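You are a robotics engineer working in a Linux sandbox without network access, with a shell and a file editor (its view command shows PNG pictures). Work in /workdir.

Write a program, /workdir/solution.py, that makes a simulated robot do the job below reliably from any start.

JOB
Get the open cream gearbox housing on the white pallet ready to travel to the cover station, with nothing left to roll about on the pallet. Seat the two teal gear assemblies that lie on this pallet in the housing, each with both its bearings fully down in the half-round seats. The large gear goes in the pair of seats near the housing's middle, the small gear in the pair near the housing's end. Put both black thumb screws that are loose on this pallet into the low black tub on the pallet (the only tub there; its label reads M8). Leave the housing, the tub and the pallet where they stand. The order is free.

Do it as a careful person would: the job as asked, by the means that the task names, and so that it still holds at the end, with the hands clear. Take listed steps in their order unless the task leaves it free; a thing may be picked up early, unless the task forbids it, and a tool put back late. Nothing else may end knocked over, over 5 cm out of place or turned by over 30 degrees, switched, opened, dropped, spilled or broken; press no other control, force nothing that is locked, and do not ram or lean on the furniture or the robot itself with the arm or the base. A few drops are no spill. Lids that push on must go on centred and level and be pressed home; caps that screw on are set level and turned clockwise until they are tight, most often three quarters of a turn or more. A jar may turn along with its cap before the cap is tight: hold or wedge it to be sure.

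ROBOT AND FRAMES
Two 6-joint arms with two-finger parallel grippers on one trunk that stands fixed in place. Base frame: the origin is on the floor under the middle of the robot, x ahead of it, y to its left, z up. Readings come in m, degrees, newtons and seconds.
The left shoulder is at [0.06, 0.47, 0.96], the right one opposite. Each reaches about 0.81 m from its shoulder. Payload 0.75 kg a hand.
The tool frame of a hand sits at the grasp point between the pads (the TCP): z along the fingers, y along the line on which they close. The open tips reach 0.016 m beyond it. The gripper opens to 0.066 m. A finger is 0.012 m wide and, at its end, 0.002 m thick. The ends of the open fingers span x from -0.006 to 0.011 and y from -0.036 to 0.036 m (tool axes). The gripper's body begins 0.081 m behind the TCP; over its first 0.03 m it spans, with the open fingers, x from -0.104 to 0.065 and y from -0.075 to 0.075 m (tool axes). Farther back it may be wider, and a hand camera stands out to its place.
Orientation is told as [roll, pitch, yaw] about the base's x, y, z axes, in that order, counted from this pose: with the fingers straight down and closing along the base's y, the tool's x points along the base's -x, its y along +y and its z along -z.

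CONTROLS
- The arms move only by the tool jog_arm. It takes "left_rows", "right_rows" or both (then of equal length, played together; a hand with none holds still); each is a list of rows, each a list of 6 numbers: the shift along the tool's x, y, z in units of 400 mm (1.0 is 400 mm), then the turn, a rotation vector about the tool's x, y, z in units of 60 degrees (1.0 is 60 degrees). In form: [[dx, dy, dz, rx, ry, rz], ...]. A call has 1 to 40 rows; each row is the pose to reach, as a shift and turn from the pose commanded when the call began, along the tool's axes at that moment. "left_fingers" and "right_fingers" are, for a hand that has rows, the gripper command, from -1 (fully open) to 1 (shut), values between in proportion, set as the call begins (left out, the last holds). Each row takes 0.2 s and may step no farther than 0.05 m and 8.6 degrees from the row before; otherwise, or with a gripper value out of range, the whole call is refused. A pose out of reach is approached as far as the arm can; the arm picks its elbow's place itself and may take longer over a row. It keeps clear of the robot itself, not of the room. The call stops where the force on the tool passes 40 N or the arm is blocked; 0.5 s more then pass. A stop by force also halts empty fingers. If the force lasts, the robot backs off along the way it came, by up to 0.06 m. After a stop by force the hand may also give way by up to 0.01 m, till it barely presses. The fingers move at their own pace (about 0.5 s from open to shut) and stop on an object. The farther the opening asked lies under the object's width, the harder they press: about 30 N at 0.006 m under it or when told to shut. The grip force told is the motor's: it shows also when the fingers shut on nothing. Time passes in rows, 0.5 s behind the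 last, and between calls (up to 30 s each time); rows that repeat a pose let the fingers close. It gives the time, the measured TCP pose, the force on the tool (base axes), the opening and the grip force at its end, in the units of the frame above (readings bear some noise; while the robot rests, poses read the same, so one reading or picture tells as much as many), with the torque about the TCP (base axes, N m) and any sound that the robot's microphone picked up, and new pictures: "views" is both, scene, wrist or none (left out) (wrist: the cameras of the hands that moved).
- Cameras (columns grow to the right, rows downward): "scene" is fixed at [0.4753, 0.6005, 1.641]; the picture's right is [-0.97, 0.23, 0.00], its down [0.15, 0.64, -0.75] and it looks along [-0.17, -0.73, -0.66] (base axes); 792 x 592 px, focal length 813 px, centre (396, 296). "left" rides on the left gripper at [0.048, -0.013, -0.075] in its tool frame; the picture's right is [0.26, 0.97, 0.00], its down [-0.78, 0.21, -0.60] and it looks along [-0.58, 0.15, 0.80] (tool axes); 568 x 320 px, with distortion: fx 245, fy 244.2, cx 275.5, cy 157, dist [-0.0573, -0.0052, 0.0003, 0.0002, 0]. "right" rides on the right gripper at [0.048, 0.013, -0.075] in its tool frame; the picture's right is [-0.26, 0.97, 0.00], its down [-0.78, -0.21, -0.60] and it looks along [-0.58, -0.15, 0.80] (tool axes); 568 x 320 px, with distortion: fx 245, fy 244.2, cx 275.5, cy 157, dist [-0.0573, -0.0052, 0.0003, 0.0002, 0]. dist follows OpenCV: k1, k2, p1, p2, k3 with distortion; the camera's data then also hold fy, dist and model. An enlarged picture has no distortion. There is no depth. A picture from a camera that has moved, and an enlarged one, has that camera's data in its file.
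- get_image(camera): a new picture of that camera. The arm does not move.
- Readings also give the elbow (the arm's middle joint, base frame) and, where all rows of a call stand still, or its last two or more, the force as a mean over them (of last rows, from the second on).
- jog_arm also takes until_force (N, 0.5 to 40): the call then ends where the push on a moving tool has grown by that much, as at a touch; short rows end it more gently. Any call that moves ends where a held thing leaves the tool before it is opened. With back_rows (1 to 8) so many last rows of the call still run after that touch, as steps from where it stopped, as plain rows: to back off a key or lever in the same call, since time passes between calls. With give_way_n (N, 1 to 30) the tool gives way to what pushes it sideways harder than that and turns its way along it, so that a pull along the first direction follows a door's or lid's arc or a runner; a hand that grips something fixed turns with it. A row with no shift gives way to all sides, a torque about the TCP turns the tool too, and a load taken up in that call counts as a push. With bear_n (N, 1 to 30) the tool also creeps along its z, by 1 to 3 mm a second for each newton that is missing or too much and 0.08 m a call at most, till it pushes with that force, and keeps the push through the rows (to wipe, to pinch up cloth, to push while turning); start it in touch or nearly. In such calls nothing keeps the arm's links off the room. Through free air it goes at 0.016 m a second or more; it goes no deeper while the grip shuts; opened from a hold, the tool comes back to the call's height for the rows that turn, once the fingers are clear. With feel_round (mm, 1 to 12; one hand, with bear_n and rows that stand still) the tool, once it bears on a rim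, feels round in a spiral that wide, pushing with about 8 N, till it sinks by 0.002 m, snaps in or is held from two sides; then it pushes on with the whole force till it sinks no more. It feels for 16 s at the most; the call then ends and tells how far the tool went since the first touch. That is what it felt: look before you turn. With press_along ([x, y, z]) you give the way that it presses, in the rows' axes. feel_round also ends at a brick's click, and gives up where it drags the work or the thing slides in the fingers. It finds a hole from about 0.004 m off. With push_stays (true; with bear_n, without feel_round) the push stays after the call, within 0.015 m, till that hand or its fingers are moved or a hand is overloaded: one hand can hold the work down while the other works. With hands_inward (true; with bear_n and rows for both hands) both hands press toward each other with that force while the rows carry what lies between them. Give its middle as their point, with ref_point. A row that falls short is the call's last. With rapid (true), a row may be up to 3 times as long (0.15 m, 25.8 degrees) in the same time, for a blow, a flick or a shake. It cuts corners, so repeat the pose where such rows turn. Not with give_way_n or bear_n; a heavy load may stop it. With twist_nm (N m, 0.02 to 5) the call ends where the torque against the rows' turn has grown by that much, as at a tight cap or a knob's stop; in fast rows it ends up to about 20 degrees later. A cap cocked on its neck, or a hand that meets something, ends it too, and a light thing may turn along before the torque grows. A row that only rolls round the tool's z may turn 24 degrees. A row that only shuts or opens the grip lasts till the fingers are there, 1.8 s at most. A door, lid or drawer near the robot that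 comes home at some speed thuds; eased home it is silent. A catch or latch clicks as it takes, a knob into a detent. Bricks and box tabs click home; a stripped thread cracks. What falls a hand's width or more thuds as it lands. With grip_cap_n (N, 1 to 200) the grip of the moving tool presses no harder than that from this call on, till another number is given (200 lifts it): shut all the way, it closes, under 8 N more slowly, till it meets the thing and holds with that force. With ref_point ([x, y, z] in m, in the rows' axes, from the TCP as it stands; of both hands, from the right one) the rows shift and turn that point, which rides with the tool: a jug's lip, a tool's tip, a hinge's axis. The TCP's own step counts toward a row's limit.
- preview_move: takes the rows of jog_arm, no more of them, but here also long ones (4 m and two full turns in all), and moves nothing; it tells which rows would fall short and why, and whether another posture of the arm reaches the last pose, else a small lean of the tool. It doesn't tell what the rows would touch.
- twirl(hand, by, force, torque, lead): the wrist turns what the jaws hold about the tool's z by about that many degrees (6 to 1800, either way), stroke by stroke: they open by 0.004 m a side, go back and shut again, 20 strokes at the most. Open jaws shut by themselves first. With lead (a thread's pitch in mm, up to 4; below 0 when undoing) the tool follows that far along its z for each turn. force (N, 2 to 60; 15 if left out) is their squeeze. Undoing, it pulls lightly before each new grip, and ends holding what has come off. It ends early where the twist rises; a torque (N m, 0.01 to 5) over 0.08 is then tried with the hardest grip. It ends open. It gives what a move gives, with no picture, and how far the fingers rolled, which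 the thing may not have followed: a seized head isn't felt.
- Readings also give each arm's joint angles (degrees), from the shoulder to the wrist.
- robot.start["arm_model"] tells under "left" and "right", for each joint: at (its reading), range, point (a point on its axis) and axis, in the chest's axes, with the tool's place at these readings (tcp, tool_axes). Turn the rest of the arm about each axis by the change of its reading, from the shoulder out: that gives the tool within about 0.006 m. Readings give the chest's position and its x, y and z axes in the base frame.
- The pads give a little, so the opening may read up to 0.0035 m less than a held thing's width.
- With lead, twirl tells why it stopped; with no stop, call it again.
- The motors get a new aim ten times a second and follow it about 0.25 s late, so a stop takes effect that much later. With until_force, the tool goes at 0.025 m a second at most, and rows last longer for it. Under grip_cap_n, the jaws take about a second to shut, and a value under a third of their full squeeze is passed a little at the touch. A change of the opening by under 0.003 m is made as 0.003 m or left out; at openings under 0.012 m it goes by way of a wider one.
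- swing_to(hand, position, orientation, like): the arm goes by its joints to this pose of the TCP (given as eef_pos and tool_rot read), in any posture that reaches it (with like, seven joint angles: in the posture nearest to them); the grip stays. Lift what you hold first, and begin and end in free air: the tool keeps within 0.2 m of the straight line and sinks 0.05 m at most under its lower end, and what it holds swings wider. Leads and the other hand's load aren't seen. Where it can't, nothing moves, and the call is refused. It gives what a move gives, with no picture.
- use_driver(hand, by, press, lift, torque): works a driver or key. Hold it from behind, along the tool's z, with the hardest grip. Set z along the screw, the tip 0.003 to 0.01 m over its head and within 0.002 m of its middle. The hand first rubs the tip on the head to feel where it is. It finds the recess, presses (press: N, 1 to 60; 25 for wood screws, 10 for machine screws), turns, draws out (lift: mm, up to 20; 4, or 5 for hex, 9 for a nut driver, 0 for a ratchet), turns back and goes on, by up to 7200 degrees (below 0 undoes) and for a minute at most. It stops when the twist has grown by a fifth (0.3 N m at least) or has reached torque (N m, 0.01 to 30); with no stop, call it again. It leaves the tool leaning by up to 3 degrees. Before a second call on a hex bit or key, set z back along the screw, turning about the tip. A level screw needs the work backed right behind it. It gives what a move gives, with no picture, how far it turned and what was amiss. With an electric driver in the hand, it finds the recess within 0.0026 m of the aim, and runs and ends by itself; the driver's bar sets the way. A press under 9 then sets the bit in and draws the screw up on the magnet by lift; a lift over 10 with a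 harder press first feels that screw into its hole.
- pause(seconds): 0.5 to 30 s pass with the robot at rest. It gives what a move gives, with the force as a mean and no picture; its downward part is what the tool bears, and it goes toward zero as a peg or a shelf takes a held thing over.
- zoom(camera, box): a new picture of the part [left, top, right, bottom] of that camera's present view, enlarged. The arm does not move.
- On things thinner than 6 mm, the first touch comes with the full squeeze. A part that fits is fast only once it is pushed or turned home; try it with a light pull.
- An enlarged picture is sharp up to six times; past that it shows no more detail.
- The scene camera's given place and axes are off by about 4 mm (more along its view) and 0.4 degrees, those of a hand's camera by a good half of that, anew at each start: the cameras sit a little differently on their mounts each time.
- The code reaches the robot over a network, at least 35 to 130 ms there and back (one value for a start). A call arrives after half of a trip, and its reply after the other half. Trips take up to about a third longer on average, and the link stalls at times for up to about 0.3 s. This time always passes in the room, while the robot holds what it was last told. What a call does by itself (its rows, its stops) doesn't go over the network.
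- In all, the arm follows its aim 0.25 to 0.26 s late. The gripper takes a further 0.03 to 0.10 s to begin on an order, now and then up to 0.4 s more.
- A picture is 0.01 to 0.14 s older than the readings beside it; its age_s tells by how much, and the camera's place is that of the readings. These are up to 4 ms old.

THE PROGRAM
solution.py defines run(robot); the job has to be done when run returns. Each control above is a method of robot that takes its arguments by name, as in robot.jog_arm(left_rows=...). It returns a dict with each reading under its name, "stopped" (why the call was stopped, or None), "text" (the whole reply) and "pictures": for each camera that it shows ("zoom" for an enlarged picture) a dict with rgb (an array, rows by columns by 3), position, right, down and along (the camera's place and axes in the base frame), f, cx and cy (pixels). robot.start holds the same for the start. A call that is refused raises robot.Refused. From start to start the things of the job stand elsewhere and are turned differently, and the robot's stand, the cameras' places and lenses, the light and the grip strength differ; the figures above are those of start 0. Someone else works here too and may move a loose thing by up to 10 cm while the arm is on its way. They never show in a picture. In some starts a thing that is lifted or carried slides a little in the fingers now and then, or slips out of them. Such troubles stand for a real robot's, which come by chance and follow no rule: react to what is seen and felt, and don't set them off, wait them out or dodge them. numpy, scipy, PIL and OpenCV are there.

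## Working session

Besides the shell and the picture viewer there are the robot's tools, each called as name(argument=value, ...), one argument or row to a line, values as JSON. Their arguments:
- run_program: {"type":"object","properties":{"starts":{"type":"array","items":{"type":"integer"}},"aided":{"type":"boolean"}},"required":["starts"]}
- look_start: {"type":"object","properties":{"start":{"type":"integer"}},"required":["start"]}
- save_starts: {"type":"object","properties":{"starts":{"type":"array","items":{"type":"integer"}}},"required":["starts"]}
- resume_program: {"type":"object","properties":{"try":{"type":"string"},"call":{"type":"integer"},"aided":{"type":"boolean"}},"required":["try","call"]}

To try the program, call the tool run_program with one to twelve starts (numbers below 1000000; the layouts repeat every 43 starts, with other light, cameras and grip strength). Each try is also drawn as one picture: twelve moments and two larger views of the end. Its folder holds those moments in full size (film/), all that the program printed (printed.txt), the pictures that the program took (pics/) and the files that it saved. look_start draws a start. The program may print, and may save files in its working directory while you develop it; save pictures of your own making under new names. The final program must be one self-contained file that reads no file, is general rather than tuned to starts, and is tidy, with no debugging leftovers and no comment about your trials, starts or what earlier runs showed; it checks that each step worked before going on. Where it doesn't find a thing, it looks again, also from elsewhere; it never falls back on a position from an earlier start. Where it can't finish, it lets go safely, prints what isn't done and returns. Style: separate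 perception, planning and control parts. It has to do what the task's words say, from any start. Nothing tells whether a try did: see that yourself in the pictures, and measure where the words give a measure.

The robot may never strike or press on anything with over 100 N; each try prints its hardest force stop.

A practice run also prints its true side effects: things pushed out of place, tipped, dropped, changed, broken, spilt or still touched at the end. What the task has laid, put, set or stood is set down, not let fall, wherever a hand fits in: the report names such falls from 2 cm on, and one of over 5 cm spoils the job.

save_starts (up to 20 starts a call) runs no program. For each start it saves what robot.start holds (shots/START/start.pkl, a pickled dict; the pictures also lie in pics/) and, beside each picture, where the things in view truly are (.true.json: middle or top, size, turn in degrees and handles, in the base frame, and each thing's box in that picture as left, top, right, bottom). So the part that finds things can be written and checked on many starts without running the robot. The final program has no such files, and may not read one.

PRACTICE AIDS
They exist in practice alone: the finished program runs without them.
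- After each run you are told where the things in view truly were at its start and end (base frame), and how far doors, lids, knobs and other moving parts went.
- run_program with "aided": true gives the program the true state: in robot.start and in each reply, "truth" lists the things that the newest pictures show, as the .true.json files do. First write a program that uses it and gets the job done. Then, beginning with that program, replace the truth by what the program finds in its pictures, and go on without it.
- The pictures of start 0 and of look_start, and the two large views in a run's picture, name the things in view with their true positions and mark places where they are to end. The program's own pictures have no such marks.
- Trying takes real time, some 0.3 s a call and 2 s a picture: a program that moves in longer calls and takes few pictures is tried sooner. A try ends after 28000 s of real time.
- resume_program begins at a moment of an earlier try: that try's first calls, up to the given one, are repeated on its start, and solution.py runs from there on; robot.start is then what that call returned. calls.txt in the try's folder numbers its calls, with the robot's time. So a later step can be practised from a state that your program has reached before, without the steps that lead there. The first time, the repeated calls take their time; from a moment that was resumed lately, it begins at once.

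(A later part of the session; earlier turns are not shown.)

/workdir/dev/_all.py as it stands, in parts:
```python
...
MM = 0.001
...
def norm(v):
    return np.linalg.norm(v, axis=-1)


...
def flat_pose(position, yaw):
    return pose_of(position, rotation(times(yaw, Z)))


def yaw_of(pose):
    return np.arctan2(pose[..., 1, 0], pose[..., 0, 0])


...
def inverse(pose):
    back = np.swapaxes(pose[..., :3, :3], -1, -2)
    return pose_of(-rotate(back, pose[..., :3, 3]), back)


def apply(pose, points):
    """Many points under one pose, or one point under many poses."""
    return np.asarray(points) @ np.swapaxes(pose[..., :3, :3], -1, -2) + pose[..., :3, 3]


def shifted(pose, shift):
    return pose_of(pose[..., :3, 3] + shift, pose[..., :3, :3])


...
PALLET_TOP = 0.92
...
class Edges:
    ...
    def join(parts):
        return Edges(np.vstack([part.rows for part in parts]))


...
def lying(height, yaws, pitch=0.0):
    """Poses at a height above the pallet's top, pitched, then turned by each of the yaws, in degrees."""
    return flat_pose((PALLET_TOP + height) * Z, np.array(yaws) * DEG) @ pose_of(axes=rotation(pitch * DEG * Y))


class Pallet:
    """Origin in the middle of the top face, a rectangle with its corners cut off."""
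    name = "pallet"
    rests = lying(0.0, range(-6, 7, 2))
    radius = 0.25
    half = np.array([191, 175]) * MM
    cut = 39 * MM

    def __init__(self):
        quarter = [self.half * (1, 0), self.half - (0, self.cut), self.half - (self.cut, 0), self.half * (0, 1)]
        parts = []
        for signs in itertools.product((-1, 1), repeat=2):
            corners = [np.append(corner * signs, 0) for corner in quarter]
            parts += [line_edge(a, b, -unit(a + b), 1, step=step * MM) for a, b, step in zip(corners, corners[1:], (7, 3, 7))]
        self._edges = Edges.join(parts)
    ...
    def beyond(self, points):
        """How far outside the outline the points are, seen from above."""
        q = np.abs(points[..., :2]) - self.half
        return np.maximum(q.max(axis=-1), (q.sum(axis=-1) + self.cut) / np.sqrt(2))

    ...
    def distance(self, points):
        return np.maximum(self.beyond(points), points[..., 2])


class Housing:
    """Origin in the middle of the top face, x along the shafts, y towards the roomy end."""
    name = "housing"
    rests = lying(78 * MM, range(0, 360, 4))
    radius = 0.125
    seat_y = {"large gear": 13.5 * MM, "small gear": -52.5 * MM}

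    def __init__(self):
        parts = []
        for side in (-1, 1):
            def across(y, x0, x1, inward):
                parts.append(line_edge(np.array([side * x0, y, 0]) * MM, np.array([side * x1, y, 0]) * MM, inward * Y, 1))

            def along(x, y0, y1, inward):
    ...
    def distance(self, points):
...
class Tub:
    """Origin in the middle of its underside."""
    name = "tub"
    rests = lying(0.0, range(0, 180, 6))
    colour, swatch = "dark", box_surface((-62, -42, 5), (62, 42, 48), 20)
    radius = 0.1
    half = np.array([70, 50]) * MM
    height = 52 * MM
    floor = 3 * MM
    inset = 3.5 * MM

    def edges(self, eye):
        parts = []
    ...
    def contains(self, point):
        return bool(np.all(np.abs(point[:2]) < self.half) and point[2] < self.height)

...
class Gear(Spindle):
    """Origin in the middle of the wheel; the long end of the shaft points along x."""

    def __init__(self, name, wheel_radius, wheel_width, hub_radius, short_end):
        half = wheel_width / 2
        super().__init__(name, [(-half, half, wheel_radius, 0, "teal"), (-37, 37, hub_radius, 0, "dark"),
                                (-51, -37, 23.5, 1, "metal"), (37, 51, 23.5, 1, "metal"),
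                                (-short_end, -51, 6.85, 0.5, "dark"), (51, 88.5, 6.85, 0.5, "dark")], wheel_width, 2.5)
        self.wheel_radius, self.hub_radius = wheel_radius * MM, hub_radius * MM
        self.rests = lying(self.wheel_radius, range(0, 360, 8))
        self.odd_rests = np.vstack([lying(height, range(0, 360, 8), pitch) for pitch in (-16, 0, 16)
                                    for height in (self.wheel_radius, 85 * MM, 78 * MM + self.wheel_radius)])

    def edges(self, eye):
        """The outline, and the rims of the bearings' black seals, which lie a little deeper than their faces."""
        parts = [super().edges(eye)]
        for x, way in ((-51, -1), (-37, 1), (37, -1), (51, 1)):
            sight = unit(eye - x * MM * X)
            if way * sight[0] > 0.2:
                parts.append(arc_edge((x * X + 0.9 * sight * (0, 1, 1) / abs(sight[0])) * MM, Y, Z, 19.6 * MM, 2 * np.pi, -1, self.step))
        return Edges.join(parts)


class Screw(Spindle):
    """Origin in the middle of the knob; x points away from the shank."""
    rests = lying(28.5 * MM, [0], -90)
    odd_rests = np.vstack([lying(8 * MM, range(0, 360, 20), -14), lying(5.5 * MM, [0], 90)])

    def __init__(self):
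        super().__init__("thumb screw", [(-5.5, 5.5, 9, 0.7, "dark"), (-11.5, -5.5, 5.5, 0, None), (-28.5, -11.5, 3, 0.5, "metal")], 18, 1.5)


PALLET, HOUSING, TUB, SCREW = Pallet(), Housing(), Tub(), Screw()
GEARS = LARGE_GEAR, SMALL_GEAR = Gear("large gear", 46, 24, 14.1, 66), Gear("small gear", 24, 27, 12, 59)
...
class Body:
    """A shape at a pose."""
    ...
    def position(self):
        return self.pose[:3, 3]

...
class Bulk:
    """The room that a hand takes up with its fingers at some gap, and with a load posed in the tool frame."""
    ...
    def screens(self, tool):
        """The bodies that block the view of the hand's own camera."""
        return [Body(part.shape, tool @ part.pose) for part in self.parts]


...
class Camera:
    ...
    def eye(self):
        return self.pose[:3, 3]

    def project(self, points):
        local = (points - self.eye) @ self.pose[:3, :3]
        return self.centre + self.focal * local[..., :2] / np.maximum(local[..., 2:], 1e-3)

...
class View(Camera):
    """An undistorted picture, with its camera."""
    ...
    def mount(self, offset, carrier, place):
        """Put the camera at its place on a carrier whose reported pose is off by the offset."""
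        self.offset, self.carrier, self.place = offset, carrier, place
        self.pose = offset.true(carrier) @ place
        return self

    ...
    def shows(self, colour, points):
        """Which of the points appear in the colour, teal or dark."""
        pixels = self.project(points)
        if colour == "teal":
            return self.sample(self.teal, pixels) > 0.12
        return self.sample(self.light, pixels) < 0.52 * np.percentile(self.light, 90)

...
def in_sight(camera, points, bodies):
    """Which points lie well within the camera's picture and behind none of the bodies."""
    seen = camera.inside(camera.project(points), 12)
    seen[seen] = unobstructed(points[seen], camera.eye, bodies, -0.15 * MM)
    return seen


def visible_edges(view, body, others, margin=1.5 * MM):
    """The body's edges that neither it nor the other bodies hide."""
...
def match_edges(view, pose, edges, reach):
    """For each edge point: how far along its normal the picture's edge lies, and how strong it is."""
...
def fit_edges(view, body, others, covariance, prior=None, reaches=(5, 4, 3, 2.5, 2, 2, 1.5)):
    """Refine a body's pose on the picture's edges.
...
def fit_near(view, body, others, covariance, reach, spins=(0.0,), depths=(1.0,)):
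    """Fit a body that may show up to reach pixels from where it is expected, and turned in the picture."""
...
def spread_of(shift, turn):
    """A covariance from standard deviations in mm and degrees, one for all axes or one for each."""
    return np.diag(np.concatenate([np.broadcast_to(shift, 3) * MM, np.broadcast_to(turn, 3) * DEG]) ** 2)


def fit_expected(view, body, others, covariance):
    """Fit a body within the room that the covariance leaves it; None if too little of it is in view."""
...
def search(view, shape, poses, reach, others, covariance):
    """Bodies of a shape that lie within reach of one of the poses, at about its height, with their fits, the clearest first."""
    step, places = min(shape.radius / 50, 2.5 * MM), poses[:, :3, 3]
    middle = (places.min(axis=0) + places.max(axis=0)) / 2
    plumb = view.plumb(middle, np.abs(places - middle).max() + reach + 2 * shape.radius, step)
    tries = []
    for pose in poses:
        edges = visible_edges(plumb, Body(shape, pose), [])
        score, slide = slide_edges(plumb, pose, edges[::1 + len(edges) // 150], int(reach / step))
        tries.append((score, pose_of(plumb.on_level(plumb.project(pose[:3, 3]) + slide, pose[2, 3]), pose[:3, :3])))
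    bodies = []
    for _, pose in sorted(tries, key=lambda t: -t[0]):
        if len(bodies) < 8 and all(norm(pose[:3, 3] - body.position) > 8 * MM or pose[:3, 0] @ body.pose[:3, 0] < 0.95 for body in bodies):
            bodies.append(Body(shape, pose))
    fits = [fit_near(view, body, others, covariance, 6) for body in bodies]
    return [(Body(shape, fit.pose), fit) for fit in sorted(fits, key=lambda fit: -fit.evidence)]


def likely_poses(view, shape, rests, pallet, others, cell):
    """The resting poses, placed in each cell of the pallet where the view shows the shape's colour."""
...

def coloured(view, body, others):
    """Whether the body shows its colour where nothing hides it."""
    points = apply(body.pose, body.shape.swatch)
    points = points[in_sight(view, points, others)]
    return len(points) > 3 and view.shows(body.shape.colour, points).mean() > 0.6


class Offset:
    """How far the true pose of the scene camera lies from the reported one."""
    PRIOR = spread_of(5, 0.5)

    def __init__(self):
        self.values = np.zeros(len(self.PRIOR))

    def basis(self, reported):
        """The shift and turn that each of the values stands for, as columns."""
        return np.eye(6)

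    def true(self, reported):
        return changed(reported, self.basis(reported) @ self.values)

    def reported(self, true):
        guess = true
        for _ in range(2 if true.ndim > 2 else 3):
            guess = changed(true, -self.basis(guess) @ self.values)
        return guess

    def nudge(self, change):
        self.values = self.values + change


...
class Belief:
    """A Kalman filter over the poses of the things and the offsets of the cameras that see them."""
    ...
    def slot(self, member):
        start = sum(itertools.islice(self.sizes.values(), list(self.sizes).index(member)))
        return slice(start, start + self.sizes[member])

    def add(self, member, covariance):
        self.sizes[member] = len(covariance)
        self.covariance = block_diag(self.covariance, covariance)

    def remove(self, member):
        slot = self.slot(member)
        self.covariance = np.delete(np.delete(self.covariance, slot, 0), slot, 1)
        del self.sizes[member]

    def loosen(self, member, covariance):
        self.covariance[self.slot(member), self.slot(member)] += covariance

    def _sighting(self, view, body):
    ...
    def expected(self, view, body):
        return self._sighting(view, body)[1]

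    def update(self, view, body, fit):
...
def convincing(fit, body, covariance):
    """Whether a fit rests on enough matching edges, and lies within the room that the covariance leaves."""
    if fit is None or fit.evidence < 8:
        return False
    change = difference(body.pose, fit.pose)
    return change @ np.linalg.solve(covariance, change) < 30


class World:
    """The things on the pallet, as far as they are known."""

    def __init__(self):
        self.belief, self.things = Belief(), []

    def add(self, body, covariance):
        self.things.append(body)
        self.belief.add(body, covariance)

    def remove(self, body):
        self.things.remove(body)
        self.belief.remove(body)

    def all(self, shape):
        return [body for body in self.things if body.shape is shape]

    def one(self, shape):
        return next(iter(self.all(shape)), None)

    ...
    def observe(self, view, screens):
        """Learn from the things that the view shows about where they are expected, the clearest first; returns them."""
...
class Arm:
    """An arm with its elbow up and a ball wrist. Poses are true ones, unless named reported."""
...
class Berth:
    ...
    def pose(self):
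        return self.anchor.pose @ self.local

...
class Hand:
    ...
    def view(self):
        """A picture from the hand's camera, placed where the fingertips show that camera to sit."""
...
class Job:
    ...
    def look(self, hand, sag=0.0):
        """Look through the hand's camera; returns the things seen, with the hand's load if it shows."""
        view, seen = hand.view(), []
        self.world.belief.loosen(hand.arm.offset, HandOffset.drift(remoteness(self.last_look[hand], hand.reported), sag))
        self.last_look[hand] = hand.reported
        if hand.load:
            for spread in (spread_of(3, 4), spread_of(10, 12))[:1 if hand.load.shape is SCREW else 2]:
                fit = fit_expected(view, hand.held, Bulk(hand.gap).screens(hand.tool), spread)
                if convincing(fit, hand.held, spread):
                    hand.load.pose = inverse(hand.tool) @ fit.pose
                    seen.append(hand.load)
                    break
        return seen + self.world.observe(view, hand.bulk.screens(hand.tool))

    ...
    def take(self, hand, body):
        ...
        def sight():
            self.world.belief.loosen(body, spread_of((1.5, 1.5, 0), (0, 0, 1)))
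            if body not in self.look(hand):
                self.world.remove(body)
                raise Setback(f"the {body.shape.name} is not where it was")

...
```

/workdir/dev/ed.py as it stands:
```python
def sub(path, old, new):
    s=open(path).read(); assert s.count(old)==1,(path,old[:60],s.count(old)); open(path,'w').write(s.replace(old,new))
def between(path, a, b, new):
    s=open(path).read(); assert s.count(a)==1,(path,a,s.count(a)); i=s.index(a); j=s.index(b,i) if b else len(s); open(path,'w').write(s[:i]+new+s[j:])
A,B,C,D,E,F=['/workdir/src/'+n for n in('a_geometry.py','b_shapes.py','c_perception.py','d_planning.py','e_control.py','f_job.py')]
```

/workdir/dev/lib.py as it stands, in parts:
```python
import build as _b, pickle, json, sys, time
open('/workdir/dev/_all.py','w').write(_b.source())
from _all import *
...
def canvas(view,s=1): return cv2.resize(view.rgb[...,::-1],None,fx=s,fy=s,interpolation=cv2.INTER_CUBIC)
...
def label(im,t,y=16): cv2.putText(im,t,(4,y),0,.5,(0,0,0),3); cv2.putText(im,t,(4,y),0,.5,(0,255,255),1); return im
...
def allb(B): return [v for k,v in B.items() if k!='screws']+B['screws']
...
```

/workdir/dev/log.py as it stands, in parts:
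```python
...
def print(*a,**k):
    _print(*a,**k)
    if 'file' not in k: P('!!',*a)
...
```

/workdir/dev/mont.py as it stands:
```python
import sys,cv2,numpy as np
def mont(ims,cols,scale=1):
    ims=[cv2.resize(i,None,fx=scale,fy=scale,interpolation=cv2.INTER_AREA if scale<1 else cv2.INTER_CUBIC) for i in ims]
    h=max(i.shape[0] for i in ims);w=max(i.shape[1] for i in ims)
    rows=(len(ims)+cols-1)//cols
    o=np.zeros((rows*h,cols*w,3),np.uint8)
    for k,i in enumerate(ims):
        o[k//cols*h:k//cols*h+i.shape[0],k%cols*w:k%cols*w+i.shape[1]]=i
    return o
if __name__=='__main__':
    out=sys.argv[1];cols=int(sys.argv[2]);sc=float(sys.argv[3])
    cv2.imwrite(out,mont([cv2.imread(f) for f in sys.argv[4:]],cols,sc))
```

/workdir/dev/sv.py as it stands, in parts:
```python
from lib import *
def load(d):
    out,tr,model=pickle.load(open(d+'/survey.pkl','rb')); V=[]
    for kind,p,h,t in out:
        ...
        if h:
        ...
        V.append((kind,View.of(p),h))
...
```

```bash
cd /workdir && cat > /tmp/e.py <<'EOF'
import sys; sys.path.insert(0,'/workdir/dev')
from ed import *
sub(B,'cut = 39 * MM','cut = 36 * MM')
sub(C,'''    def loosen(self, member, covariance):
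        self.covariance[self.slot(member), self.slot(member)] += covariance
''','''    def loosen(self, members, covariance):
        """Allow for one unknown change that these members share."""
        for a, b in itertools.product(members, repeat=2):
            self.covariance[self.slot(a), self.slot(b)] += covariance
''')
sub(C,'''    """Bodies of a shape that lie within reach of one of the poses, at about its height, with their fits, the clearest first."""''',
'''    """Slide a shape level from each of the poses, by up to reach; returns the best places with their fits, the clearest first."""''')
sub(C,'''    fits = [fit_near(view, body, others, covariance, 6) for body in bodies]
    return [(Body(shape, fit.pose), fit) for fit in sorted(fits, key=lambda fit: -fit.evidence)]
''','''    return sorted(((body, fit_near(view, body, others, covariance, 6)) for body in bodies), key=lambda found: -found[1].evidence)
''')
between(C,'class World:','    def add(self, body, covariance):\n        self.things.append','''class World:
    """The pallet and the things on it, as far as they are known."""
    WORKSPACE = np.array([0.52, 0.05, 0.0])  # the middle of the ground that the arms share
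    RESTING = spread_of((30, 30, 0.6), (0.3, 0.3, 5))  # how far a thing may be from the usual resting pose it is found in
    FALLEN = spread_of((30, 30, 15), 10)  # the same for an odd one

    def __init__(self):
        self.belief, self.pallet, self.things = Belief(), None, []
        self.screws_in_tub = 0
        self.mirages = []  # places where a screw was made out from afar, but not from near by

''')
s=open(C).read()+'''
    def missing(self):
        """The shapes of the things that are not accounted for."""
        screws = [SCREW] * (2 - self.screws_in_tub - len(self.all(SCREW)))
        return [PALLET] * (self.pallet is None) + [shape for shape in (HOUSING, TUB, *GEARS) if not self.one(shape)] + screws

    def plausible(self, view, body, fit, others):
        """Whether a fit is clear, and puts a loose thing on the pallet, in a free place that shows its colour."""
        shape, fitted = body.shape, Body(body.shape, fit.pose)
        if fit.share < shape.least_share or fit.count < shape.least_count or shape is HOUSING:
            return fit.share >= shape.least_share and fit.count >= shape.least_count
        if shape is SCREW and (sum(norm(body.position - place) < 12 * MM for place in self.mirages) > 1
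                               or any(TUB.contains(apply(inverse(tub.pose), body.position)) for tub in self.all(TUB))):
            return False
        swatch = apply(fit.pose, shape.swatch)
        return (PALLET.beyond(apply(inverse(self.pallet.pose), body.position)) < 5 * MM and coloured(view, fitted, others)
                and all(other.distance(swatch).min() > -5 * MM for other in others))

    def find(self, view, screens, shape, fallen):
        """Search the view for a thing of this shape. It takes the place of the one known so far, unless it is a screw."""
        former = None if shape is SCREW else self.one(shape)
        others, spread = screens + self.others(former), self.FALLEN if fallen else self.RESTING
        if shape is HOUSING:
            poses, reach = shifted(shape.rests, self.WORKSPACE), 0.3
        else:
            cell = min(shape.radius, 60 * MM)
            poses, reach = likely_poses(view, shape, shape.odd_rests if fallen else shape.rests, self.pallet, others, cell), 0.6 * cell
        for body, fit in search(view, shape, poses, reach, others, spread + spread_of(4, 0.6)) if len(poses) else []:
            if self.plausible(view, body, fit, others):
                if former:
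                    self.remove(former)
                self.add(body, spread)
                self.belief.update(view, body, fit_edges(view, Body(shape, fit.pose), others, self.belief.expected(view, body), body.pose))
                return True
        return False

    def locate(self, view, screens):
        """Check the known things in a view, find the housing if it has moved, and the pallet under it; returns the things seen."""
        seen = self.observe(view, screens)
        if self.one(HOUSING) in seen or self.find(view, screens, HOUSING, False):
            poses = shifted(PALLET.rests, self.one(HOUSING).position * (1, 1, 0))
            pallet, fit = search(view, PALLET, poses, 0.17, screens + self.things, spread_of((10, 10, 5), (0.5, 0.5, 2)))[0]
            if fit.share > 0.55 and fit.count > 80:
                self.pallet = Body(PALLET, flat_pose(fit.pose[:3, 3] * (1, 1, 0) + PALLET_TOP * Z, yaw_of(fit.pose)))
        return seen

    def survey(self, view, screens):
        """Search a view for everything that is missing or not seen where it was."""
        seen = self.locate(view, screens)
        for shape in (TUB, *GEARS, SCREW, SCREW) if self.pallet else ():
            if shape in self.missing() or (shape is not SCREW and self.one(shape) not in seen):
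                if not self.find(view, screens, shape, False) and shape is not TUB:
                    self.find(view, screens, shape, True)
'''
open(C,'w').write(s)
sub(B,'''    rests = lying(78 * MM, range(0, 360, 4))
''','''    rests = lying(78 * MM, range(0, 360, 4))
    least_share, least_count = 0.7, 120
''')
sub(B,'''    colour, swatch = "dark", box''','''    least_share, least_count = 0.65, 35
    colour, swatch = "dark", box''')
sub(B,'''the long end of the shaft points along x."""
''','''the long end of the shaft points along x."""
    least_share, least_count = 0.52, 70
''')
sub(B,'''    rests = lying(28.5 * MM, [0], -90)
''','''    least_share, least_count = 0.78, 40
    rests = lying(28.5 * MM, [0], -90)
''')
s=open(F).read().replace('loosen(hand.arm.offset,','loosen([hand.arm.offset],').replace('loosen(body,','loosen([body],'); open(F,'w').write(s)
EOF
python /tmp/e.py
cat > dev/s2.py <<'EOF'
from sv import *
import _all, glob
VERB='-v' in sys.argv
def truths(B,shape): return [b for b in allb(B) if b.shape is shape]
def test(d,force=False):
    V,B=load(d); W=World(); so=Offset(); A={h:Arm(h,_all_model[h],np.array([0,0,.96])) for h in('left','right')}
    for o in [so]+[a.offset for a in A.values()]: W.belief.add(o,o.PRIOR)
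    pl=W.plausible
    def plausible(view,body,fit,others):
        r=pl(view,body,fit,others); H=W.one(HOUSING); sh=(H.position-B['housing'].position) if H else 0
        e=min(norm(fit.pose[:3,3]-sh-t.position) for t in truths(B,body.shape))*1000
        if (r and e>8) or (not r and e<5 and fit.share>.45 and first[0]) or (VERB and fit.share>.6 and e>8): log.append('%s%s %.2f/%d e%.0f z%.0f'%('+' if r else '-',body.shape.name[:5],fit.share,fit.count,e,1000*(body.position[2]-.92)))
        elif r: log.append('%s %.2f/%d'%(body.shape.name[:3],fit.share,fit.count))
        first[0]=False
        return r
    W.plausible=plausible; fd=W.find
    def find(*a): first[0]=True; return fd(*a)
    W.find=find; first=[True]
    for k,(kind,v,h) in enumerate(V):
        t0=time.time(); log=[]
        if h: v.mount(A[kind].offset,h[0],h[1]); scr=Bulk(h[2]).screens(A[kind].offset.true(h[0]))
        else: v.mount(so,v.pose,np.eye(4)); scr=[]
        if h and force:
            for b in W.all(SCREW)+W.all(SMALL_GEAR): W.remove(b)
        (W.survey if k else W.locate)(v,scr)
        print(d[-7:] if k==0 else '       ',kind,'|'.join(log),'missing',[s.name[:5] for s in W.missing()],'%.0fs'%(time.time()-t0),flush=True)
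        if not W.missing() and not force: break
    print('        err',' '.join('%s%s'%(b.shape.name[:3],np.round(1000*min((b.position-t.position for t in truths(B,b.shape)),key=norm)).astype(int)) for b in W.things))
_all_model=pickle.load(open('/workdir/shots/4/start.pkl','rb'))['arm_model']
if __name__=='__main__':
    for d in sys.argv[1:]:
        if d[0]!='-': test(d,'-f' in sys.argv)
EOF
cd dev && python s2.py ../runs/014_*
```

```text
start10 scene hou 0.92/502 missing ['tub', 'large', 'small', 'thumb', 'thumb'] 1s
        zoom tub 0.85/87|lar 0.87/316|sma 0.95/290|thu 0.94/78|thu 0.84/71 missing [] 8s
        err hou[-5 -1  0] tub[-5  1  0] lar[-5 -1  0] sma[-5 -1  0] thu[-5 -2  0] thu[-6 -2  0]
start12 scene +housi 0.95/516 e8 z78 missing ['tub', 'large', 'small', 'thumb', 'thumb'] 1s
        zoom tub 0.86/89|lar 0.65/232|sma 0.78/191|thu 0.93/81|thu 0.84/47 missing [] 8s
        err hou[-10  -1   0] tub[-11  -1   0] lar[-10   0   0] sma[-10   0   0] thu[-10   0   0] thu[-10   0   0]
start14 scene hou 0.98/564 missing ['tub', 'large', 'small', 'thumb', 'thumb'] 1s
        zoom tub 0.84/147|lar 0.59/193|sma 0.69/176|thu 0.92/80|-thumb 0.68/50 e2 z28 missing ['thumb'] 12s
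        right +tub 0.90/56 e245 z0|thu 0.95/60 missing [] 3s
        err hou[2 0 0] lar[ 3 -1  0] sma[3 0 0] thu[3 1 0] tub[-137  202    0] thu[2 0 0]
start15 scene hou 0.95/517 missing ['tub', 'large', 'small', 'thumb', 'thumb'] 1s
        zoom tub 0.91/94|lar 0.67/244|thu 0.95/83|thu 0.96/80 missing ['small'] 24s
        err hou[-1 -6  0] tub[-2 -7  0] lar[ 0 -7  0] thu[ 0 -4  0] thu[-1 -4  0]
start17 scene hou 0.95/513 missing ['tub', 'large', 'small', 'thumb', 'thumb'] 1s
        zoom tub 0.87/86|lar 0.67/247|thu 0.93/81|thu 0.93/81 missing ['small'] 23s
        left sma 0.73/237 missing [] 4s
        err hou[-4  5  0] tub[-4  5  0] lar[-5  5  0] thu[-4  5  0] thu[-5  5  0] sma[-5  5  0]
start30 scene +housi 0.88/492 e14 z78 missing ['tub', 'large', 'small', 'thumb', 'thumb'] 1s
        zoom tub 0.76/81|lar 0.77/307|sma 0.74/266|thu 0.97/77 missing ['thumb'] 11s
        left  missing ['thumb'] 10s
        right thu 0.90/69 missing [] 1s
        err hou[-7 -1  0] tub[-7 -1  0] lar[-7 -1  0] sma[-7 -1  0] thu[-7 -1  0] thu[-6 -1  0]
_start6 scene +housi 0.97/527 e9 z78 missing ['tub', 'large', 'small', 'thumb', 'thumb'] 1s
        zoom tub 0.85/83|lar 0.61/200|sma 0.77/149|thu 0.94/82|thu 0.87/74 missing [] 9s
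        err hou[-7  7  0] tub[-7  8  0] lar[-7  8  0] sma[-7  8  0] thu[-7  8  0] thu[-6  8  0]
_start9 scene +housi 0.87/488 e13 z78 missing ['tub', 'large', 'small', 'thumb', 'thumb'] 1s
        zoom tub 0.80/86|lar 0.75/257|sma 0.82/238|thu 0.96/43 missing ['thumb'] 11s
        right thu 0.94/61 missing [] 3s
        err hou[-4 -1  0] tub[-3  1  0] lar[-5  1  0] sma[-5  0  0] thu[-4 -1  0] thu[-3 -1  0]
```

```bash
cd /workdir && cat > /tmp/e.py <<'EOF'
import sys; sys.path.insert(0,'/workdir/dev')
from ed import *
between(C,'def coloured(','class Offset:','''def coloured(view, body, others):
    """Whether a good part of the body is in sight, and shows its colour."""
    points = apply(body.pose, body.shape.swatch)
    seen = in_sight(view, points, others)
    return seen.mean() > 0.35 and view.shows(body.shape.colour, points[seen]).mean() > 0.6


''')
between(C,'class World:',None,'''class World:
    """The pallet and the things on it, as far as they are known."""
    WORKSPACE = np.array([0.52, 0.05, 0.0])  # the middle of the ground that the arms share
    RESTING = spread_of((30, 30, 0.6), (0.3, 0.3, 5))  # how far a thing may be from the usual resting pose it is found in
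    FALLEN = spread_of((30, 30, 15), 10)  # the same for an odd one

    def __init__(self):
        self.belief, self.pallet, self.things = Belief(), None, []
        self.doubted = set()  # things that may no longer be where they were
        self.screws_in_tub = 0
        self.mirages = []  # places where a screw was made out from afar, but not from near by

    def add(self, body, covariance):
        self.things.append(body)
        self.belief.add(body, covariance)

    def remove(self, body):
        self.things.remove(body)
        self.doubted.discard(body)
        self.belief.remove(body)

    def all(self, shape):
        return [body for body in self.things if body.shape is shape]

    def one(self, shape):
        return next(iter(self.all(shape)), None)

    def others(self, body):
        return [other for other in self.things if other is not body]

    def missing(self):
        """The shapes of the things that are not accounted for."""
        shapes = [shape for shape in (HOUSING, TUB, *GEARS) if self.one(shape) in self.doubted | {None}]
        return [PALLET] * (self.pallet is None) + shapes + [SCREW] * (2 - self.screws_in_tub - len(self.all(SCREW)))

    def observe(self, view, screens):
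        """Learn from the things that the view shows about where they are expected, the clearest first; returns them."""
        seen, pending = [], self.things
        while True:
            spreads = {body: self.belief.expected(view, body) for body in pending}
            fits = {body: fit_expected(view, body, screens + self.others(body), spreads[body]) for body in pending}
            good = [body for body in pending if convincing(fits[body], body, spreads[body])]
            if not good:
                self.doubted -= set(seen)
                return seen
            seen.append(max(good, key=lambda body: fits[body].evidence))
            self.belief.update(view, seen[-1], fits[seen[-1]])
            pending = [body for body in pending if fits[body] and body not in seen]

    def plausible(self, view, body, others):
        """Whether a loose thing would be on the pallet, in a free place that shows its colour."""
        if body.shape is SCREW and (sum(norm(body.position - place) < 12 * MM for place in self.mirages) > 1
                                    or any(TUB.contains(apply(inverse(tub.pose), body.position)) for tub in self.all(TUB))):
            return False
        swatch = apply(body.pose, body.shape.swatch)
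        return (PALLET.beyond(apply(inverse(self.pallet.pose), body.position)) < 5 * MM and coloured(view, body, others)
                and all(other.distance(swatch).min() > -5 * MM for other in others))

    def find(self, view, screens, shape, fallen=False):
        """Search the view for one more screw, or for the one thing of another shape."""
        former = None if shape is SCREW else self.one(shape)
        others, spread = screens + self.others(former), self.FALLEN if fallen else self.RESTING
        if shape is HOUSING:
            poses, reach = shifted(shape.rests, self.WORKSPACE), 0.3
        else:
            cell = min(shape.radius, 60 * MM)
            poses, reach = likely_poses(view, shape, shape.odd_rests if fallen else shape.rests, self.pallet, others, cell), 0.6 * cell
        for body, fit in search(view, shape, poses, reach, others, spread + spread_of(4, 0.6)) if len(poses) else []:
            clear = fit.share > shape.least_share and fit.count > shape.least_count
            if clear and (shape is HOUSING or self.plausible(view, Body(shape, fit.pose), others)):
                if former:
                    self.remove(former)
                    former.pose, body = body.pose, former
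                self.add(body, spread)
                self.belief.update(view, body, fit_edges(view, Body(shape, fit.pose), others, self.belief.expected(view, body), body.pose))
                return True
        return False

    def locate(self, view, screens):
        """Check the known things in a view, find the housing if it is missing, and the pallet under it."""
        self.observe(view, screens)
        if HOUSING not in self.missing() or self.find(view, screens, HOUSING):
            poses = shifted(PALLET.rests, self.one(HOUSING).position * (1, 1, 0))
            _, fit = search(view, PALLET, poses, 0.17, screens + self.things, spread_of((10, 10, 5), (0.5, 0.5, 2)))[0]
            if fit.share > 0.55 and fit.count > 80:
                self.pallet = Body(PALLET, flat_pose(fit.pose[:3, 3] * (1, 1, 0) + PALLET_TOP * Z, yaw_of(fit.pose)))

    def survey(self, view, screens):
        """Search a view for everything that is missing."""
        self.locate(view, screens)
        for shape in self.missing() if self.pallet else ():
            if shape is not HOUSING and not self.find(view, screens, shape) and shape is not TUB:
                self.find(view, screens, shape, fallen=True)
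''')
s=open('/workdir/dev/s2.py').read()
a=s.index('    pl=W.plausible'); b=s.index('    for k,(kind,v,h)')
s=s[:a]+'''    def srch(view,shape,poses,reach,others,cov):
        R=SEARCH(view,shape,poses,reach,others,cov)
        if shape is PALLET: log.append('P%.2f/%d'%(R[0][1].share,R[0][1].count)); return R
        H=W.one(HOUSING); sh=(H.position-B['housing'].position) if H else 0; st=sf=False
        for body,fit in R:
            e=min(norm(fit.pose[:3,3]-sh-t.position) for t in truths(B,shape))*1000
            ok=shape is HOUSING or W.plausible(view,Body(shape,fit.pose),others); clear=fit.share>shape.least_share and fit.count>shape.least_count
            if (e<8 or shape is HOUSING) and not st: st=True; log.append('%s%s %.2f/%d'%(('' if clear else '-')+('' if ok else '?'),shape.name[:3],fit.share,fit.count))
            elif e>15 and ok and not sf and fit.share>.45+.15*(shape not in GEARS) and shape is not HOUSING: sf=True; log.append('%sFALSE %s %.2f/%d z%.0f'%('!!'*clear,shape.name[:3],fit.share,fit.count,1000*(body.position[2]-.92)))
        return R
    _all.search=srch
'''+s[b:]
s=s.replace("def test(","SEARCH=search\ndef test(").replace("for b in W.all(SCREW)+W.all(SMALL_GEAR): W.remove(b)","for b in W.all(SCREW): W.remove(b)\n            keep={b:b.pose for b in W.things}; W.observe(v,scr)\n            for s in (TUB,SMALL_GEAR): W.find(v,scr,s)")
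open('/workdir/dev/s2.py','w').write(s)
EOF
python /tmp/e.py; cd dev && python -c "import lib" && (python s2.py -f ../runs/014_start{10,14,17} > /tmp/o1 & python s2.py -f ../runs/014_start{30,6,9} > /tmp/o2; wait; cat /tmp/o1 /tmp/o2)
```

```text
start10 scene hou 0.92/502|P0.81/140 missing ['tub', 'large', 'small', 'thumb', 'thumb'] 1s
        zoom P0.84/146|tub 0.85/87|!!FALSE tub 0.76/82 z0|lar 0.87/316|sma 0.95/290|thu 0.94/78|thu 0.84/71 missing [] 8s
        right tub 0.77/108|P0.80/59|thu 0.91/72|-?thu 0.00/0 missing ['thumb'] 8s
start30 scene hou 0.88/492|P0.78/141 missing ['tub', 'large', 'small', 'thumb', 'thumb'] 1sTraceback (most recent call last):
  File "/workdir/dev/s2.py", line 35, in <module>
    if d[0]!='-': test(d,'-f' in sys.argv)
                  ~~~~^^^^^^^^^^^^^^^^^^^^
  File "/workdir/dev/s2.py", line 28, in test
    (W.survey if k else W.locate)(v,scr)
    ~~~~~~~~~~~~~~~~~~~~~~~~~~~~~^^^^^^^
  File "/workdir/dev/_all.py", line 995, in survey
    if shape is not HOUSING and not self.find(view, screens, shape) and shape is not TUB:
                                    ~~~~~~~~~^^^^^^^^^^^^^^^^^^^^^^
  File "/workdir/dev/_all.py", line 971, in find
    for body, fit in search(view, shape, poses, reach, others, spread + spread_of(4, 0.6)) if len(poses) else []:
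                     ~~~~~~^^^^^^^^^^^^^^^^^^^^^^^^^^^^^^^^^^^^^^^^^^^^^^^^^^^^^^^^^^^^^^^
  File "/workdir/dev/s2.py", line 17, in srch
    elif e>15 and ok and not sf and fit.share>.45+.15*(shape not in GEARS) and shape is not HOUSING: sf=True; log.append('%sFALSE %s %.2f/%d z%.0f'%('!!'*clear,shape.name[:3],fit.share,fit.count,1000*(body.position[2]-.92)))
                                                                                                                                                     ~~~~^~~~~~
TypeError: can't multiply sequence by non-int of type 'numpy.bool'
Traceback (most recent call last):
  File "/workdir/dev/s2.py", line 35, in <module>
    if d[0]!='-': test(d,'-f' in sys.argv)
                  ~~~~^^^^^^^^^^^^^^^^^^^^
  File "/workdir/dev/s2.py", line 28, in test
    (W.survey if k else W.locate)(v,scr)
    ~~~~~~~~~~~~~~~~~~~~~~~~~~~~~^^^^^^^
  File "/workdir/dev/_all.py", line 995, in survey
    if shape is not HOUSING and not self.find(view, screens, shape) and shape is not TUB:
                                    ~~~~~~~~~^^^^^^^^^^^^^^^^^^^^^^
  File "/workdir/dev/_all.py", line 971, in find
    for body, fit in search(view, shape, poses, reach, others, spread + spread_of(4, 0.6)) if len(poses) else []:
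                     ~~~~~~^^^^^^^^^^^^^^^^^^^^^^^^^^^^^^^^^^^^^^^^^^^^^^^^^^^^^^^^^^^^^^^
  File "/workdir/dev/s2.py", line 17, in srch
    elif e>15 and ok and not sf and fit.share>.45+.15*(shape not in GEARS) and shape is not HOUSING: sf=True; log.append('%sFALSE %s %.2f/%d z%.0f'%('!!'*clear,shape.name[:3],fit.share,fit.count,1000*(body.position[2]-.92)))
                                                                                                                                                     ~~~~^~~~~~
TypeError: can't multiply sequence by non-int of type 'numpy.bool'
```

```bash
cd /workdir/dev && sed -i "s/'!!'\*clear/'!!'*int(clear)/" s2.py && (python s2.py -f ../runs/014_start{10,14,17} > /tmp/o1 & python s2.py -f ../runs/014_start{30,6,9} > /tmp/o2; wait; cat /tmp/o1 /tmp/o2)
```

```text
start10 scene hou 0.92/502|P0.81/140 missing ['tub', 'large', 'small', 'thumb', 'thumb'] 1s
        zoom P0.84/146|tub 0.85/87|!!FALSE tub 0.76/82 z0|lar 0.87/316|sma 0.95/290|thu 0.94/78|thu 0.84/71 missing [] 8s
        right tub 0.77/108|P0.80/59|thu 0.91/72|-?thu 0.00/0 missing ['thumb'] 8s
        left ?sma 0.56/116|P0.95/80|thu 0.94/82|FALSE thu 0.61/22 z28|thu 0.95/73|FALSE thu 0.67/32 z28 missing [] 5s
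        right tub 0.87/62|sma 0.76/199|P0.95/103|thu 0.88/73|-thu 0.69/60|!!FALSE thu 0.93/53 z8 missing [] 8s
        err hou[-6  2  1] lar[-5  2  1] tub[-9  0  0] sma[-5  3  0] thu[-6  3  0] thu[ -7  36 -23]
start14 scene hou 0.98/564|P0.79/152 missing ['tub', 'large', 'small', 'thumb', 'thumb'] 1s
        zoom P0.89/171|tub 0.84/147|!!FALSE tub 0.67/68 z0|lar 0.59/193|sma 0.69/176|thu 0.92/80|FALSE thu 0.81/21 z28|-thu 0.68/50|FALSE thu 0.78/21 z28 missing ['thumb'] 12s
        right !!FALSE tub 0.90/56 z0|sma 0.79/106|P0.98/114|thu 0.95/60|thu 0.84/73 missing [] 6s
        right !!FALSE tub 0.77/76 z0|P0.95/70|thu 1.00/54|-?thu 0.00/0 missing ['thumb'] 8s
        left sma 0.74/254|P0.97/112|thu 0.95/58|FALSE thu 0.62/13 z28|-thu 0.56/49|FALSE thu 0.62/13 z28 missing ['thumb'] 7s
        err hou[4 0 0] lar[5 0 0] tub[4 0 0] sma[5 0 0] thu[5 0 0]
start17 scene hou 0.95/513|P0.80/169 missing ['tub', 'large', 'small', 'thumb', 'thumb'] 1s
        zoom P0.80/169|tub 0.87/86|!!FALSE tub 0.83/74 z0|lar 0.67/247|thu 0.93/81|thu 0.93/81 missing ['small'] 22s
        left sma 0.72/236|P0.72/46|thu 0.95/55|FALSE thu 1.00/12 z28|FALSE thu 1.00/12 z28|-?thu 0.00/0 missing ['thumb'] 7s
        right tub 0.78/45|?sma 0.85/100|P0.87/52|thu 0.92/71|-thu 0.86/37|FALSE thu 1.00/31 z8 missing ['thumb'] 6s
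        left sma 0.75/222|P0.96/82|thu 0.84/63|FALSE thu 0.61/53 z28|FALSE thu 0.70/16 z28|-?thu 0.00/0|FALSE thu 0.74/62 z8 missing ['thumb'] 8s
        err hou[-1  3  0] lar[0 2 0] tub[1 3 0] sma[1 3 0] thu[0 4 0]
start30 scene hou 0.88/492|P0.78/141 missing ['tub', 'large', 'small', 'thumb', 'thumb'] 1s
        zoom P0.87/156|tub 0.76/81|FALSE tub 0.64/67 z-0|lar 0.77/307|sma 0.74/266|thu 0.97/77|-?thu 0.00/0 missing ['thumb'] 11s
        left sma 0.75/221|P1.00/110|-thu 0.73/58|FALSE thu 1.00/17 z28|FALSE thu 0.74/55 z8|thu 0.79/58|FALSE thu 1.00/17 z28 missing [] 8s
        right -?tub 1.00/33|P0.95/59|thu 0.88/68|thu 0.85/47 missing [] 3s
        right tub 0.92/59|FALSE tub 0.65/88 z0|P0.64/91|-thu 0.77/59|FALSE thu 0.73/43 z28|!!FALSE thu 0.82/75 z8|-thu 0.78/60|FALSE thu 0.73/43 z28 missing ['thumb'] 9s
        err hou[-8  1  0] lar[-7  0  0] sma[-7  1  0] tub[-7  0  0] thu[238 -51 -27]
_start6 scene hou 0.97/527|P0.79/168 missing ['tub', 'large', 'small', 'thumb', 'thumb'] 1s
        zoom P0.79/168|tub 0.85/83|!!FALSE tub 0.76/74 z0|lar 0.61/200|sma 0.77/149|thu 0.94/82|thu 0.87/74 missing [] 8s
        left FALSE tub 0.65/52 z0|sma 0.77/248|P0.82/72|thu 0.84/46|-?thu 0.00/0 missing ['thumb'] 9s
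        right P0.91/61|thu 0.85/62|FALSE thu 0.67/32 z28|thu 0.85/57 missing [] 3s
        left sma 0.73/220|P0.90/100|thu 0.92/58|FALSE thu 0.94/15 z28|thu 0.92/54|FALSE thu 0.94/15 z28 missing [] 6s
        err hou[-7  4  0] tub[-6  6  0] lar[-7  5  0] sma[-6  4  0] thu[-6  4  0] thu[-5  3  0]
_start9 scene hou 0.87/488|P0.91/208 missing ['tub', 'large', 'small', 'thumb', 'thumb'] 1s
        zoom P0.89/204|tub 0.80/86|FALSE tub 0.63/66 z0|lar 0.75/257|sma 0.82/238|thu 0.96/43|-?thu 0.00/0 missing ['thumb'] 10s
        right sma 0.80/173|P0.97/144|thu 0.94/61|FALSE thu 0.69/31 z28|thu 0.86/71|FALSE thu 0.64/29 z28 missing [] 6s
        right tub 0.96/49|P0.91/105|thu 0.97/65|-?thu 0.00/0 missing ['thumb'] 7s
        left tub 0.95/41|sma 0.76/248|P0.68/40 missing ['thumb', 'thumb'] 10s
        err hou[-3  1  0] lar[-3  1  0] tub[0 2 0] sma[-2  1  0]
```

```bash
cd /workdir/dev && python - <<'EOF'
s=open('s2.py').read()
s=s.replace("        return R\n    _all.search","""            if ok and shape is not HOUSING and ((e>15 and fit.share>.72 and fit.count>38 and (shape is SCREW or body is R[0][0])) or (e<8 and not clear and shape is SCREW and body is R[0][0])):
                c=view.project(fit.pose[:3,3]); h=max(28,1.3*view.focal*shape.radius/norm(view.eye-body.position)); k=130/h
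                w=View(cv2.warpAffine(view.rgb,np.array([[k,0,130-k*c[0]],[0,k,130-k*c[1]]]),(260,260),flags=cv2.INTER_CUBIC),view.pose,view.focal*k,(view.centre-c)*k+130)
                im=canvas(w); ed=visible_edges(view,Body(shape,fit.pose),others); px,n,off,stg=match_edges(view,fit.pose,ed,2)
                for p,o,t in zip((px-c)*k+130,off,stg): cv2.circle(im,tuple(int(x) for x in p),1,(0,200,0) if t>.25 and abs(o)<1 else (0,0,255),-1)
                cv2.imwrite('/tmp/fp/%s_%d.png'%(d[-3:],next(CNT)),label(im,'%s %s %.2f/%d'%(d[-3:],'F' if e>15 else 'T',fit.share,fit.count)))
        return R
    _all.search""").replace("SEARCH=search","SEARCH=search; CNT=itertools.count()")
open('s2.py','w').write(s)
EOF
rm -rf /tmp/fp; mkdir /tmp/fp; (python s2.py -f ../runs/014_start{10,14,17} > /tmp/o1 & python s2.py -f ../runs/014_start{30,6,9} > /tmp/o2; wait); ls /tmp/fp | wc -l; python mont.py /tmp/m.jpg 6 1 /tmp/fp/*
```

```text
16
```

View /tmp/m.jpg

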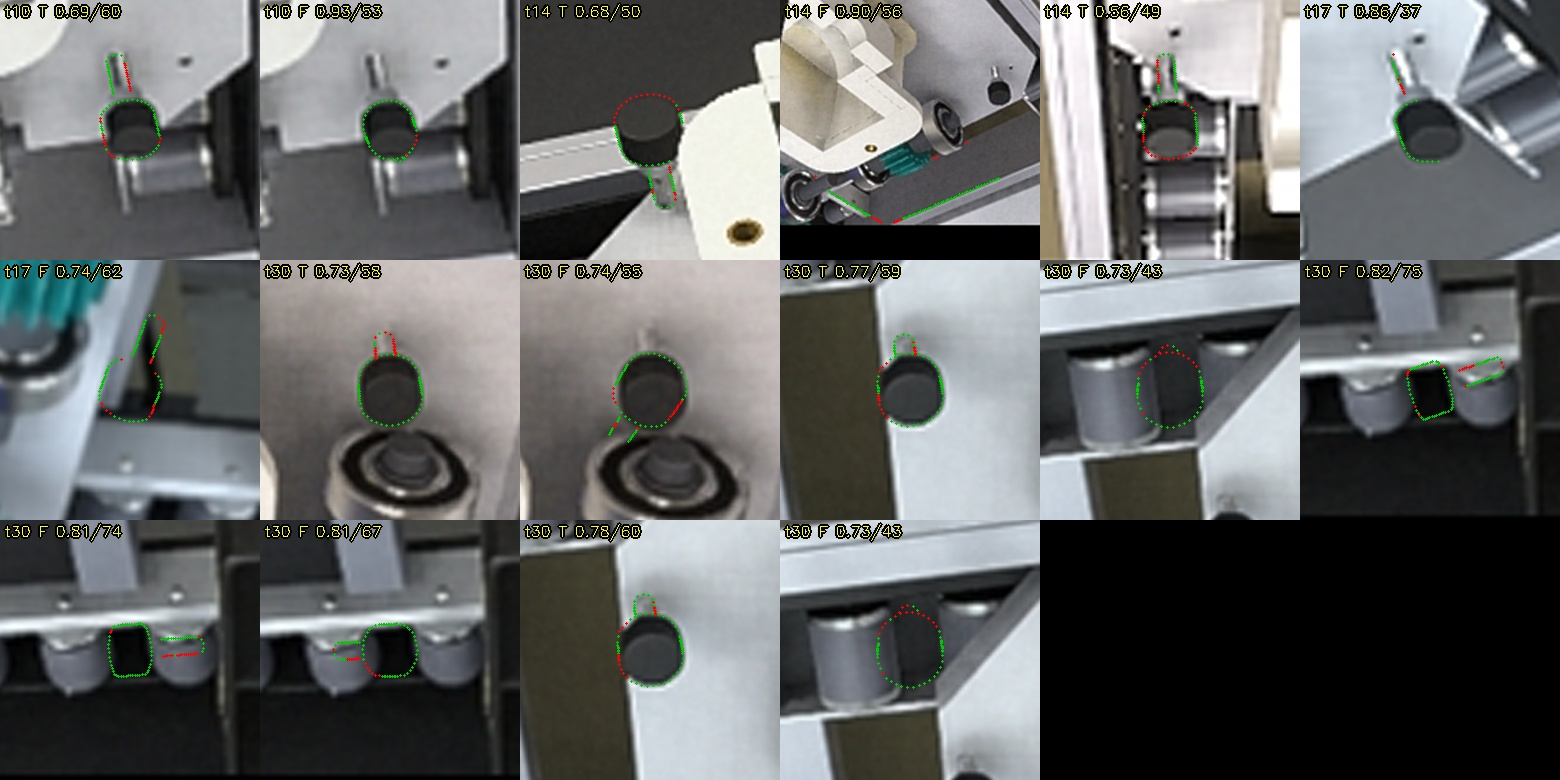

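```bash
cd /workdir && grep -n "==" runs/013_start4/log.txt | head -20; awk '/== put small/{c++} c==1' runs/013_start4/log.txt | head -48 | cut -c1-210
```

```text
3:== take thumb screw right t13
16:== put thumb screw right t36
35:== take thumb screw right t71
48:== put thumb screw right t92
66:== take small gear left t126
79:== put small gear left t143
83:== set_down small gear left t147
115:== take large gear left t179
128:== put large gear left t195
132:== set_down large gear left t200
159:== take small gear right t227
170:== take small gear right t246
180:== take small gear right t264
190:== take small gear right t281
200:== take small gear right t299
210:== take small gear right t317
220:== take small gear right t335
230:== take small gear right t352
240:== take small gear right t370
250:== take small gear right t388
== put small gear left t143
  rest 1.3 [-42.3  -0.8   0.  148.9] [396.  -93.2 998.3] sp39 [ 28.4 224.5 -28.2  28.4 222.8 -29.8]
  mv 13 miss [ 1.5 -1.  -1.3] 0.4deg |F| 5 sp33 gap 26.9
look 19 t147 *small 0.65/155 [ 0.3 -0.8 -1.7] | housi 0.87/189 [ 0.6  2.  -1.7]  off [-1.6  1.8  6.5 -1.9  1.7  1.9] err [-0.7 -0.4  0.4] 0.3s
== set_down small gear left t147
  rest 1.4 [-42.3  -0.7   0.  149. ] [396.  -93.2 998.3] sp38 [35.3 63.3 68.5 35.3 65.  68.2]
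  mv  6 miss [ 1.9 -0.2 -5.6] 0.5deg |F|34 sp27 gap 26.9
look 20 t150 *small 0.67/161 [-0.1  0.  -0. ] | tub 0.96/25 [-0.1 -0.5  0.5] | -housi 0.52/41 [-0.1 -1.4  2. ]  off [-1.1  2.1  6.2 -1.8  2.   2. ] err [-0.8  0.3  0.2] 0.3s
  rest 1.4 [-42.3  -0.9   0.  149.1] [396.  -93.2 998.2] sp38 [-0.8  5.9 34.6 -0.8  5.7 33.8]
  mv  2 miss [-0.3 -0.3 -7. ] 0.6deg |F| 6 sp28 gap 26.9
  mv  1 miss [-1.3 -0.2 -0.5] 0.5deg |F|22 sp28 gap 26.9
  mv  1 miss [-0.6 -0.8  1.8] 0.5deg |F|22 sp28 gap 26.9
  settled [-0.6 -0.7  1.7] (0.8, 2, 3)
  mv  2 miss [0.4 0.8 2.2] 0.9deg |F|34 sp32 gap 26.9
  settled [0.4 0.8 2.2] (1.2, 2, 3)
  mv  2 miss [ 0.7 -1.3 11.4] 1.0deg |F| 9 sp32 gap 26.9
  mv  2 miss [-1.6 -1.   3.9] 0.5deg |F|11 sp34 gap 27.4
  settled [-1.6 -1.   3.9] (2, 2, 3)
  mv  2 miss [ 0.7  1.9 -3.5] 0.4deg |F| 7 sp39 gap 26.9
  settled [ 0.7  1.9 -3.5] (2, 2, 3)
  mv  1 miss [ 2.8 -0.3  0.4] 0.3deg |F|30 sp37 gap 26.9
look 21 t157 -*small 0.22/69 [ -0.8 -19.4 -10.8] | -housi 0.22/24 [-1.  -3.7  1.1]  off [-0.5  2.2  6.2 -1.8  2.   2.2] err [ -1.4   3.3 -23.3] 0.4s
  mv  2 miss [-0.9 -1.4  5.7] 0.4deg |F|32 sp30 gap 38.9
  mv  1 miss [ 2.2  3.5 -6.5] 0.8deg |F|13 sp34 gap 38.9
  mv  1 miss [1.6 0.1 3.2] 0.3deg |F|32 sp31 gap 38.9
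  mv  6 miss [-0.1  2.1  4. ] 0.4deg |F|31 sp37 gap 38.9
look 22 t164 -tub 0.56/9 [ 1.  -3.   8.2] | -housi 0.78/247 [-0.3 -8.8  0.3] | -small 0.52/175 [-2.6 -9.9  9.3]  off [-1.1  2.2  6.1 -1.9  2.   2. ]  0.3s
  mv  6 miss [0.7 2.1 9.2] 0.6deg |F|11 sp32 gap 65.8
look 23 t167 tub 0.93/41 [-2.9 -0.7 -4.3] | -housi 0.90/360 [ 1.5 -6.  -3. ] | small 0.63/214 [ -1.6 -10.    8.6]  off [-0.6  4.3  3.4 -1.3  1.7  2.1]  0.5s
  mv  9 miss [ 1.8 -2.4  2. ] 0.6deg |F|33 sp30 gap 65.8
look 24 t170 tub 0.85/28 [-0.1 -0.5  0.2] | housi 0.95/242 [ 1.7 -5.4 -1.7] | small 0.59/149 [0.6 2.2 0.9]  off [-2.   9.4  5.3 -1.7  1.9  1.9]  0.3s
  mv 34 miss [ 1.7  6.1 -3.7] 1.4deg |F|14 sp183 gap 65.8
truth-belief small gear [-0.1 -8.1  2.7]
truth-belief large gear [  0.7 -15.4  -0.3]
truth-belief tub [ -1.5 -11.2   0.4]
  bearings [ 2.7 -1.6 -0.7  1.3 -3.9 14.8] False
== take large gear left t179
  mv 29 miss [-3.1 -1.6 -3.4] 1.0deg |F| 7 sp53 gap 65.8
look 25 t186 large 0.76/305 [-2.7 -8.  -0.8] | housi 0.94/149 [ 0.2  0.1 -2.1]  off [ 0.6 13.5  7.  -2.4  1.   2.5]  0.3s
  mv  7 miss [-1.1 -2.3 -0.6] 0.5deg |F|26 sp46 gap 65.8
look 26 t189 large 0.73/238 [ 0.2 -1.5 -0.5] | housi 1.00/85 [-0.2 -0.1  0.3]  off [ 1.  13.9  7.2 -2.4  1.   2.5]  0.3s
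  mv  4 miss [-1.3 -3.4 -0.6] 0.6deg |F|28 sp41 gap 65.8
  mv  1 miss [-1.4 -0.  -0.1] 0.6deg |F|14 sp41 gap 65.8
  settled [-1.6  0.1  1.1] (2, 2, 2.5)
look 27 t192 large 0.66/165 [ 0.2 -0.  -0.2] | housi 1.00/29 [0.  0.1 0.1]  off [ 1.2 14.   7.3 -2.3  1.1  2.6]  0.3s
  settled [-0.7  0.2  1.3] (2.5, 2.5, 3)
look 28 t193 *large 0.71/164 [-2.1  0.1  0.6] | housi 1.00/26 [ 0.  -0.   0.1]  off [ 1.2 14.   7.3 -2.3  1.1  2.6] err [-1.3 -1.2  0.3] 0.3s
  mv  4 miss [-0.5 -0.4  0.2] 0.5deg |F|15 sp30 gap 23.8
```

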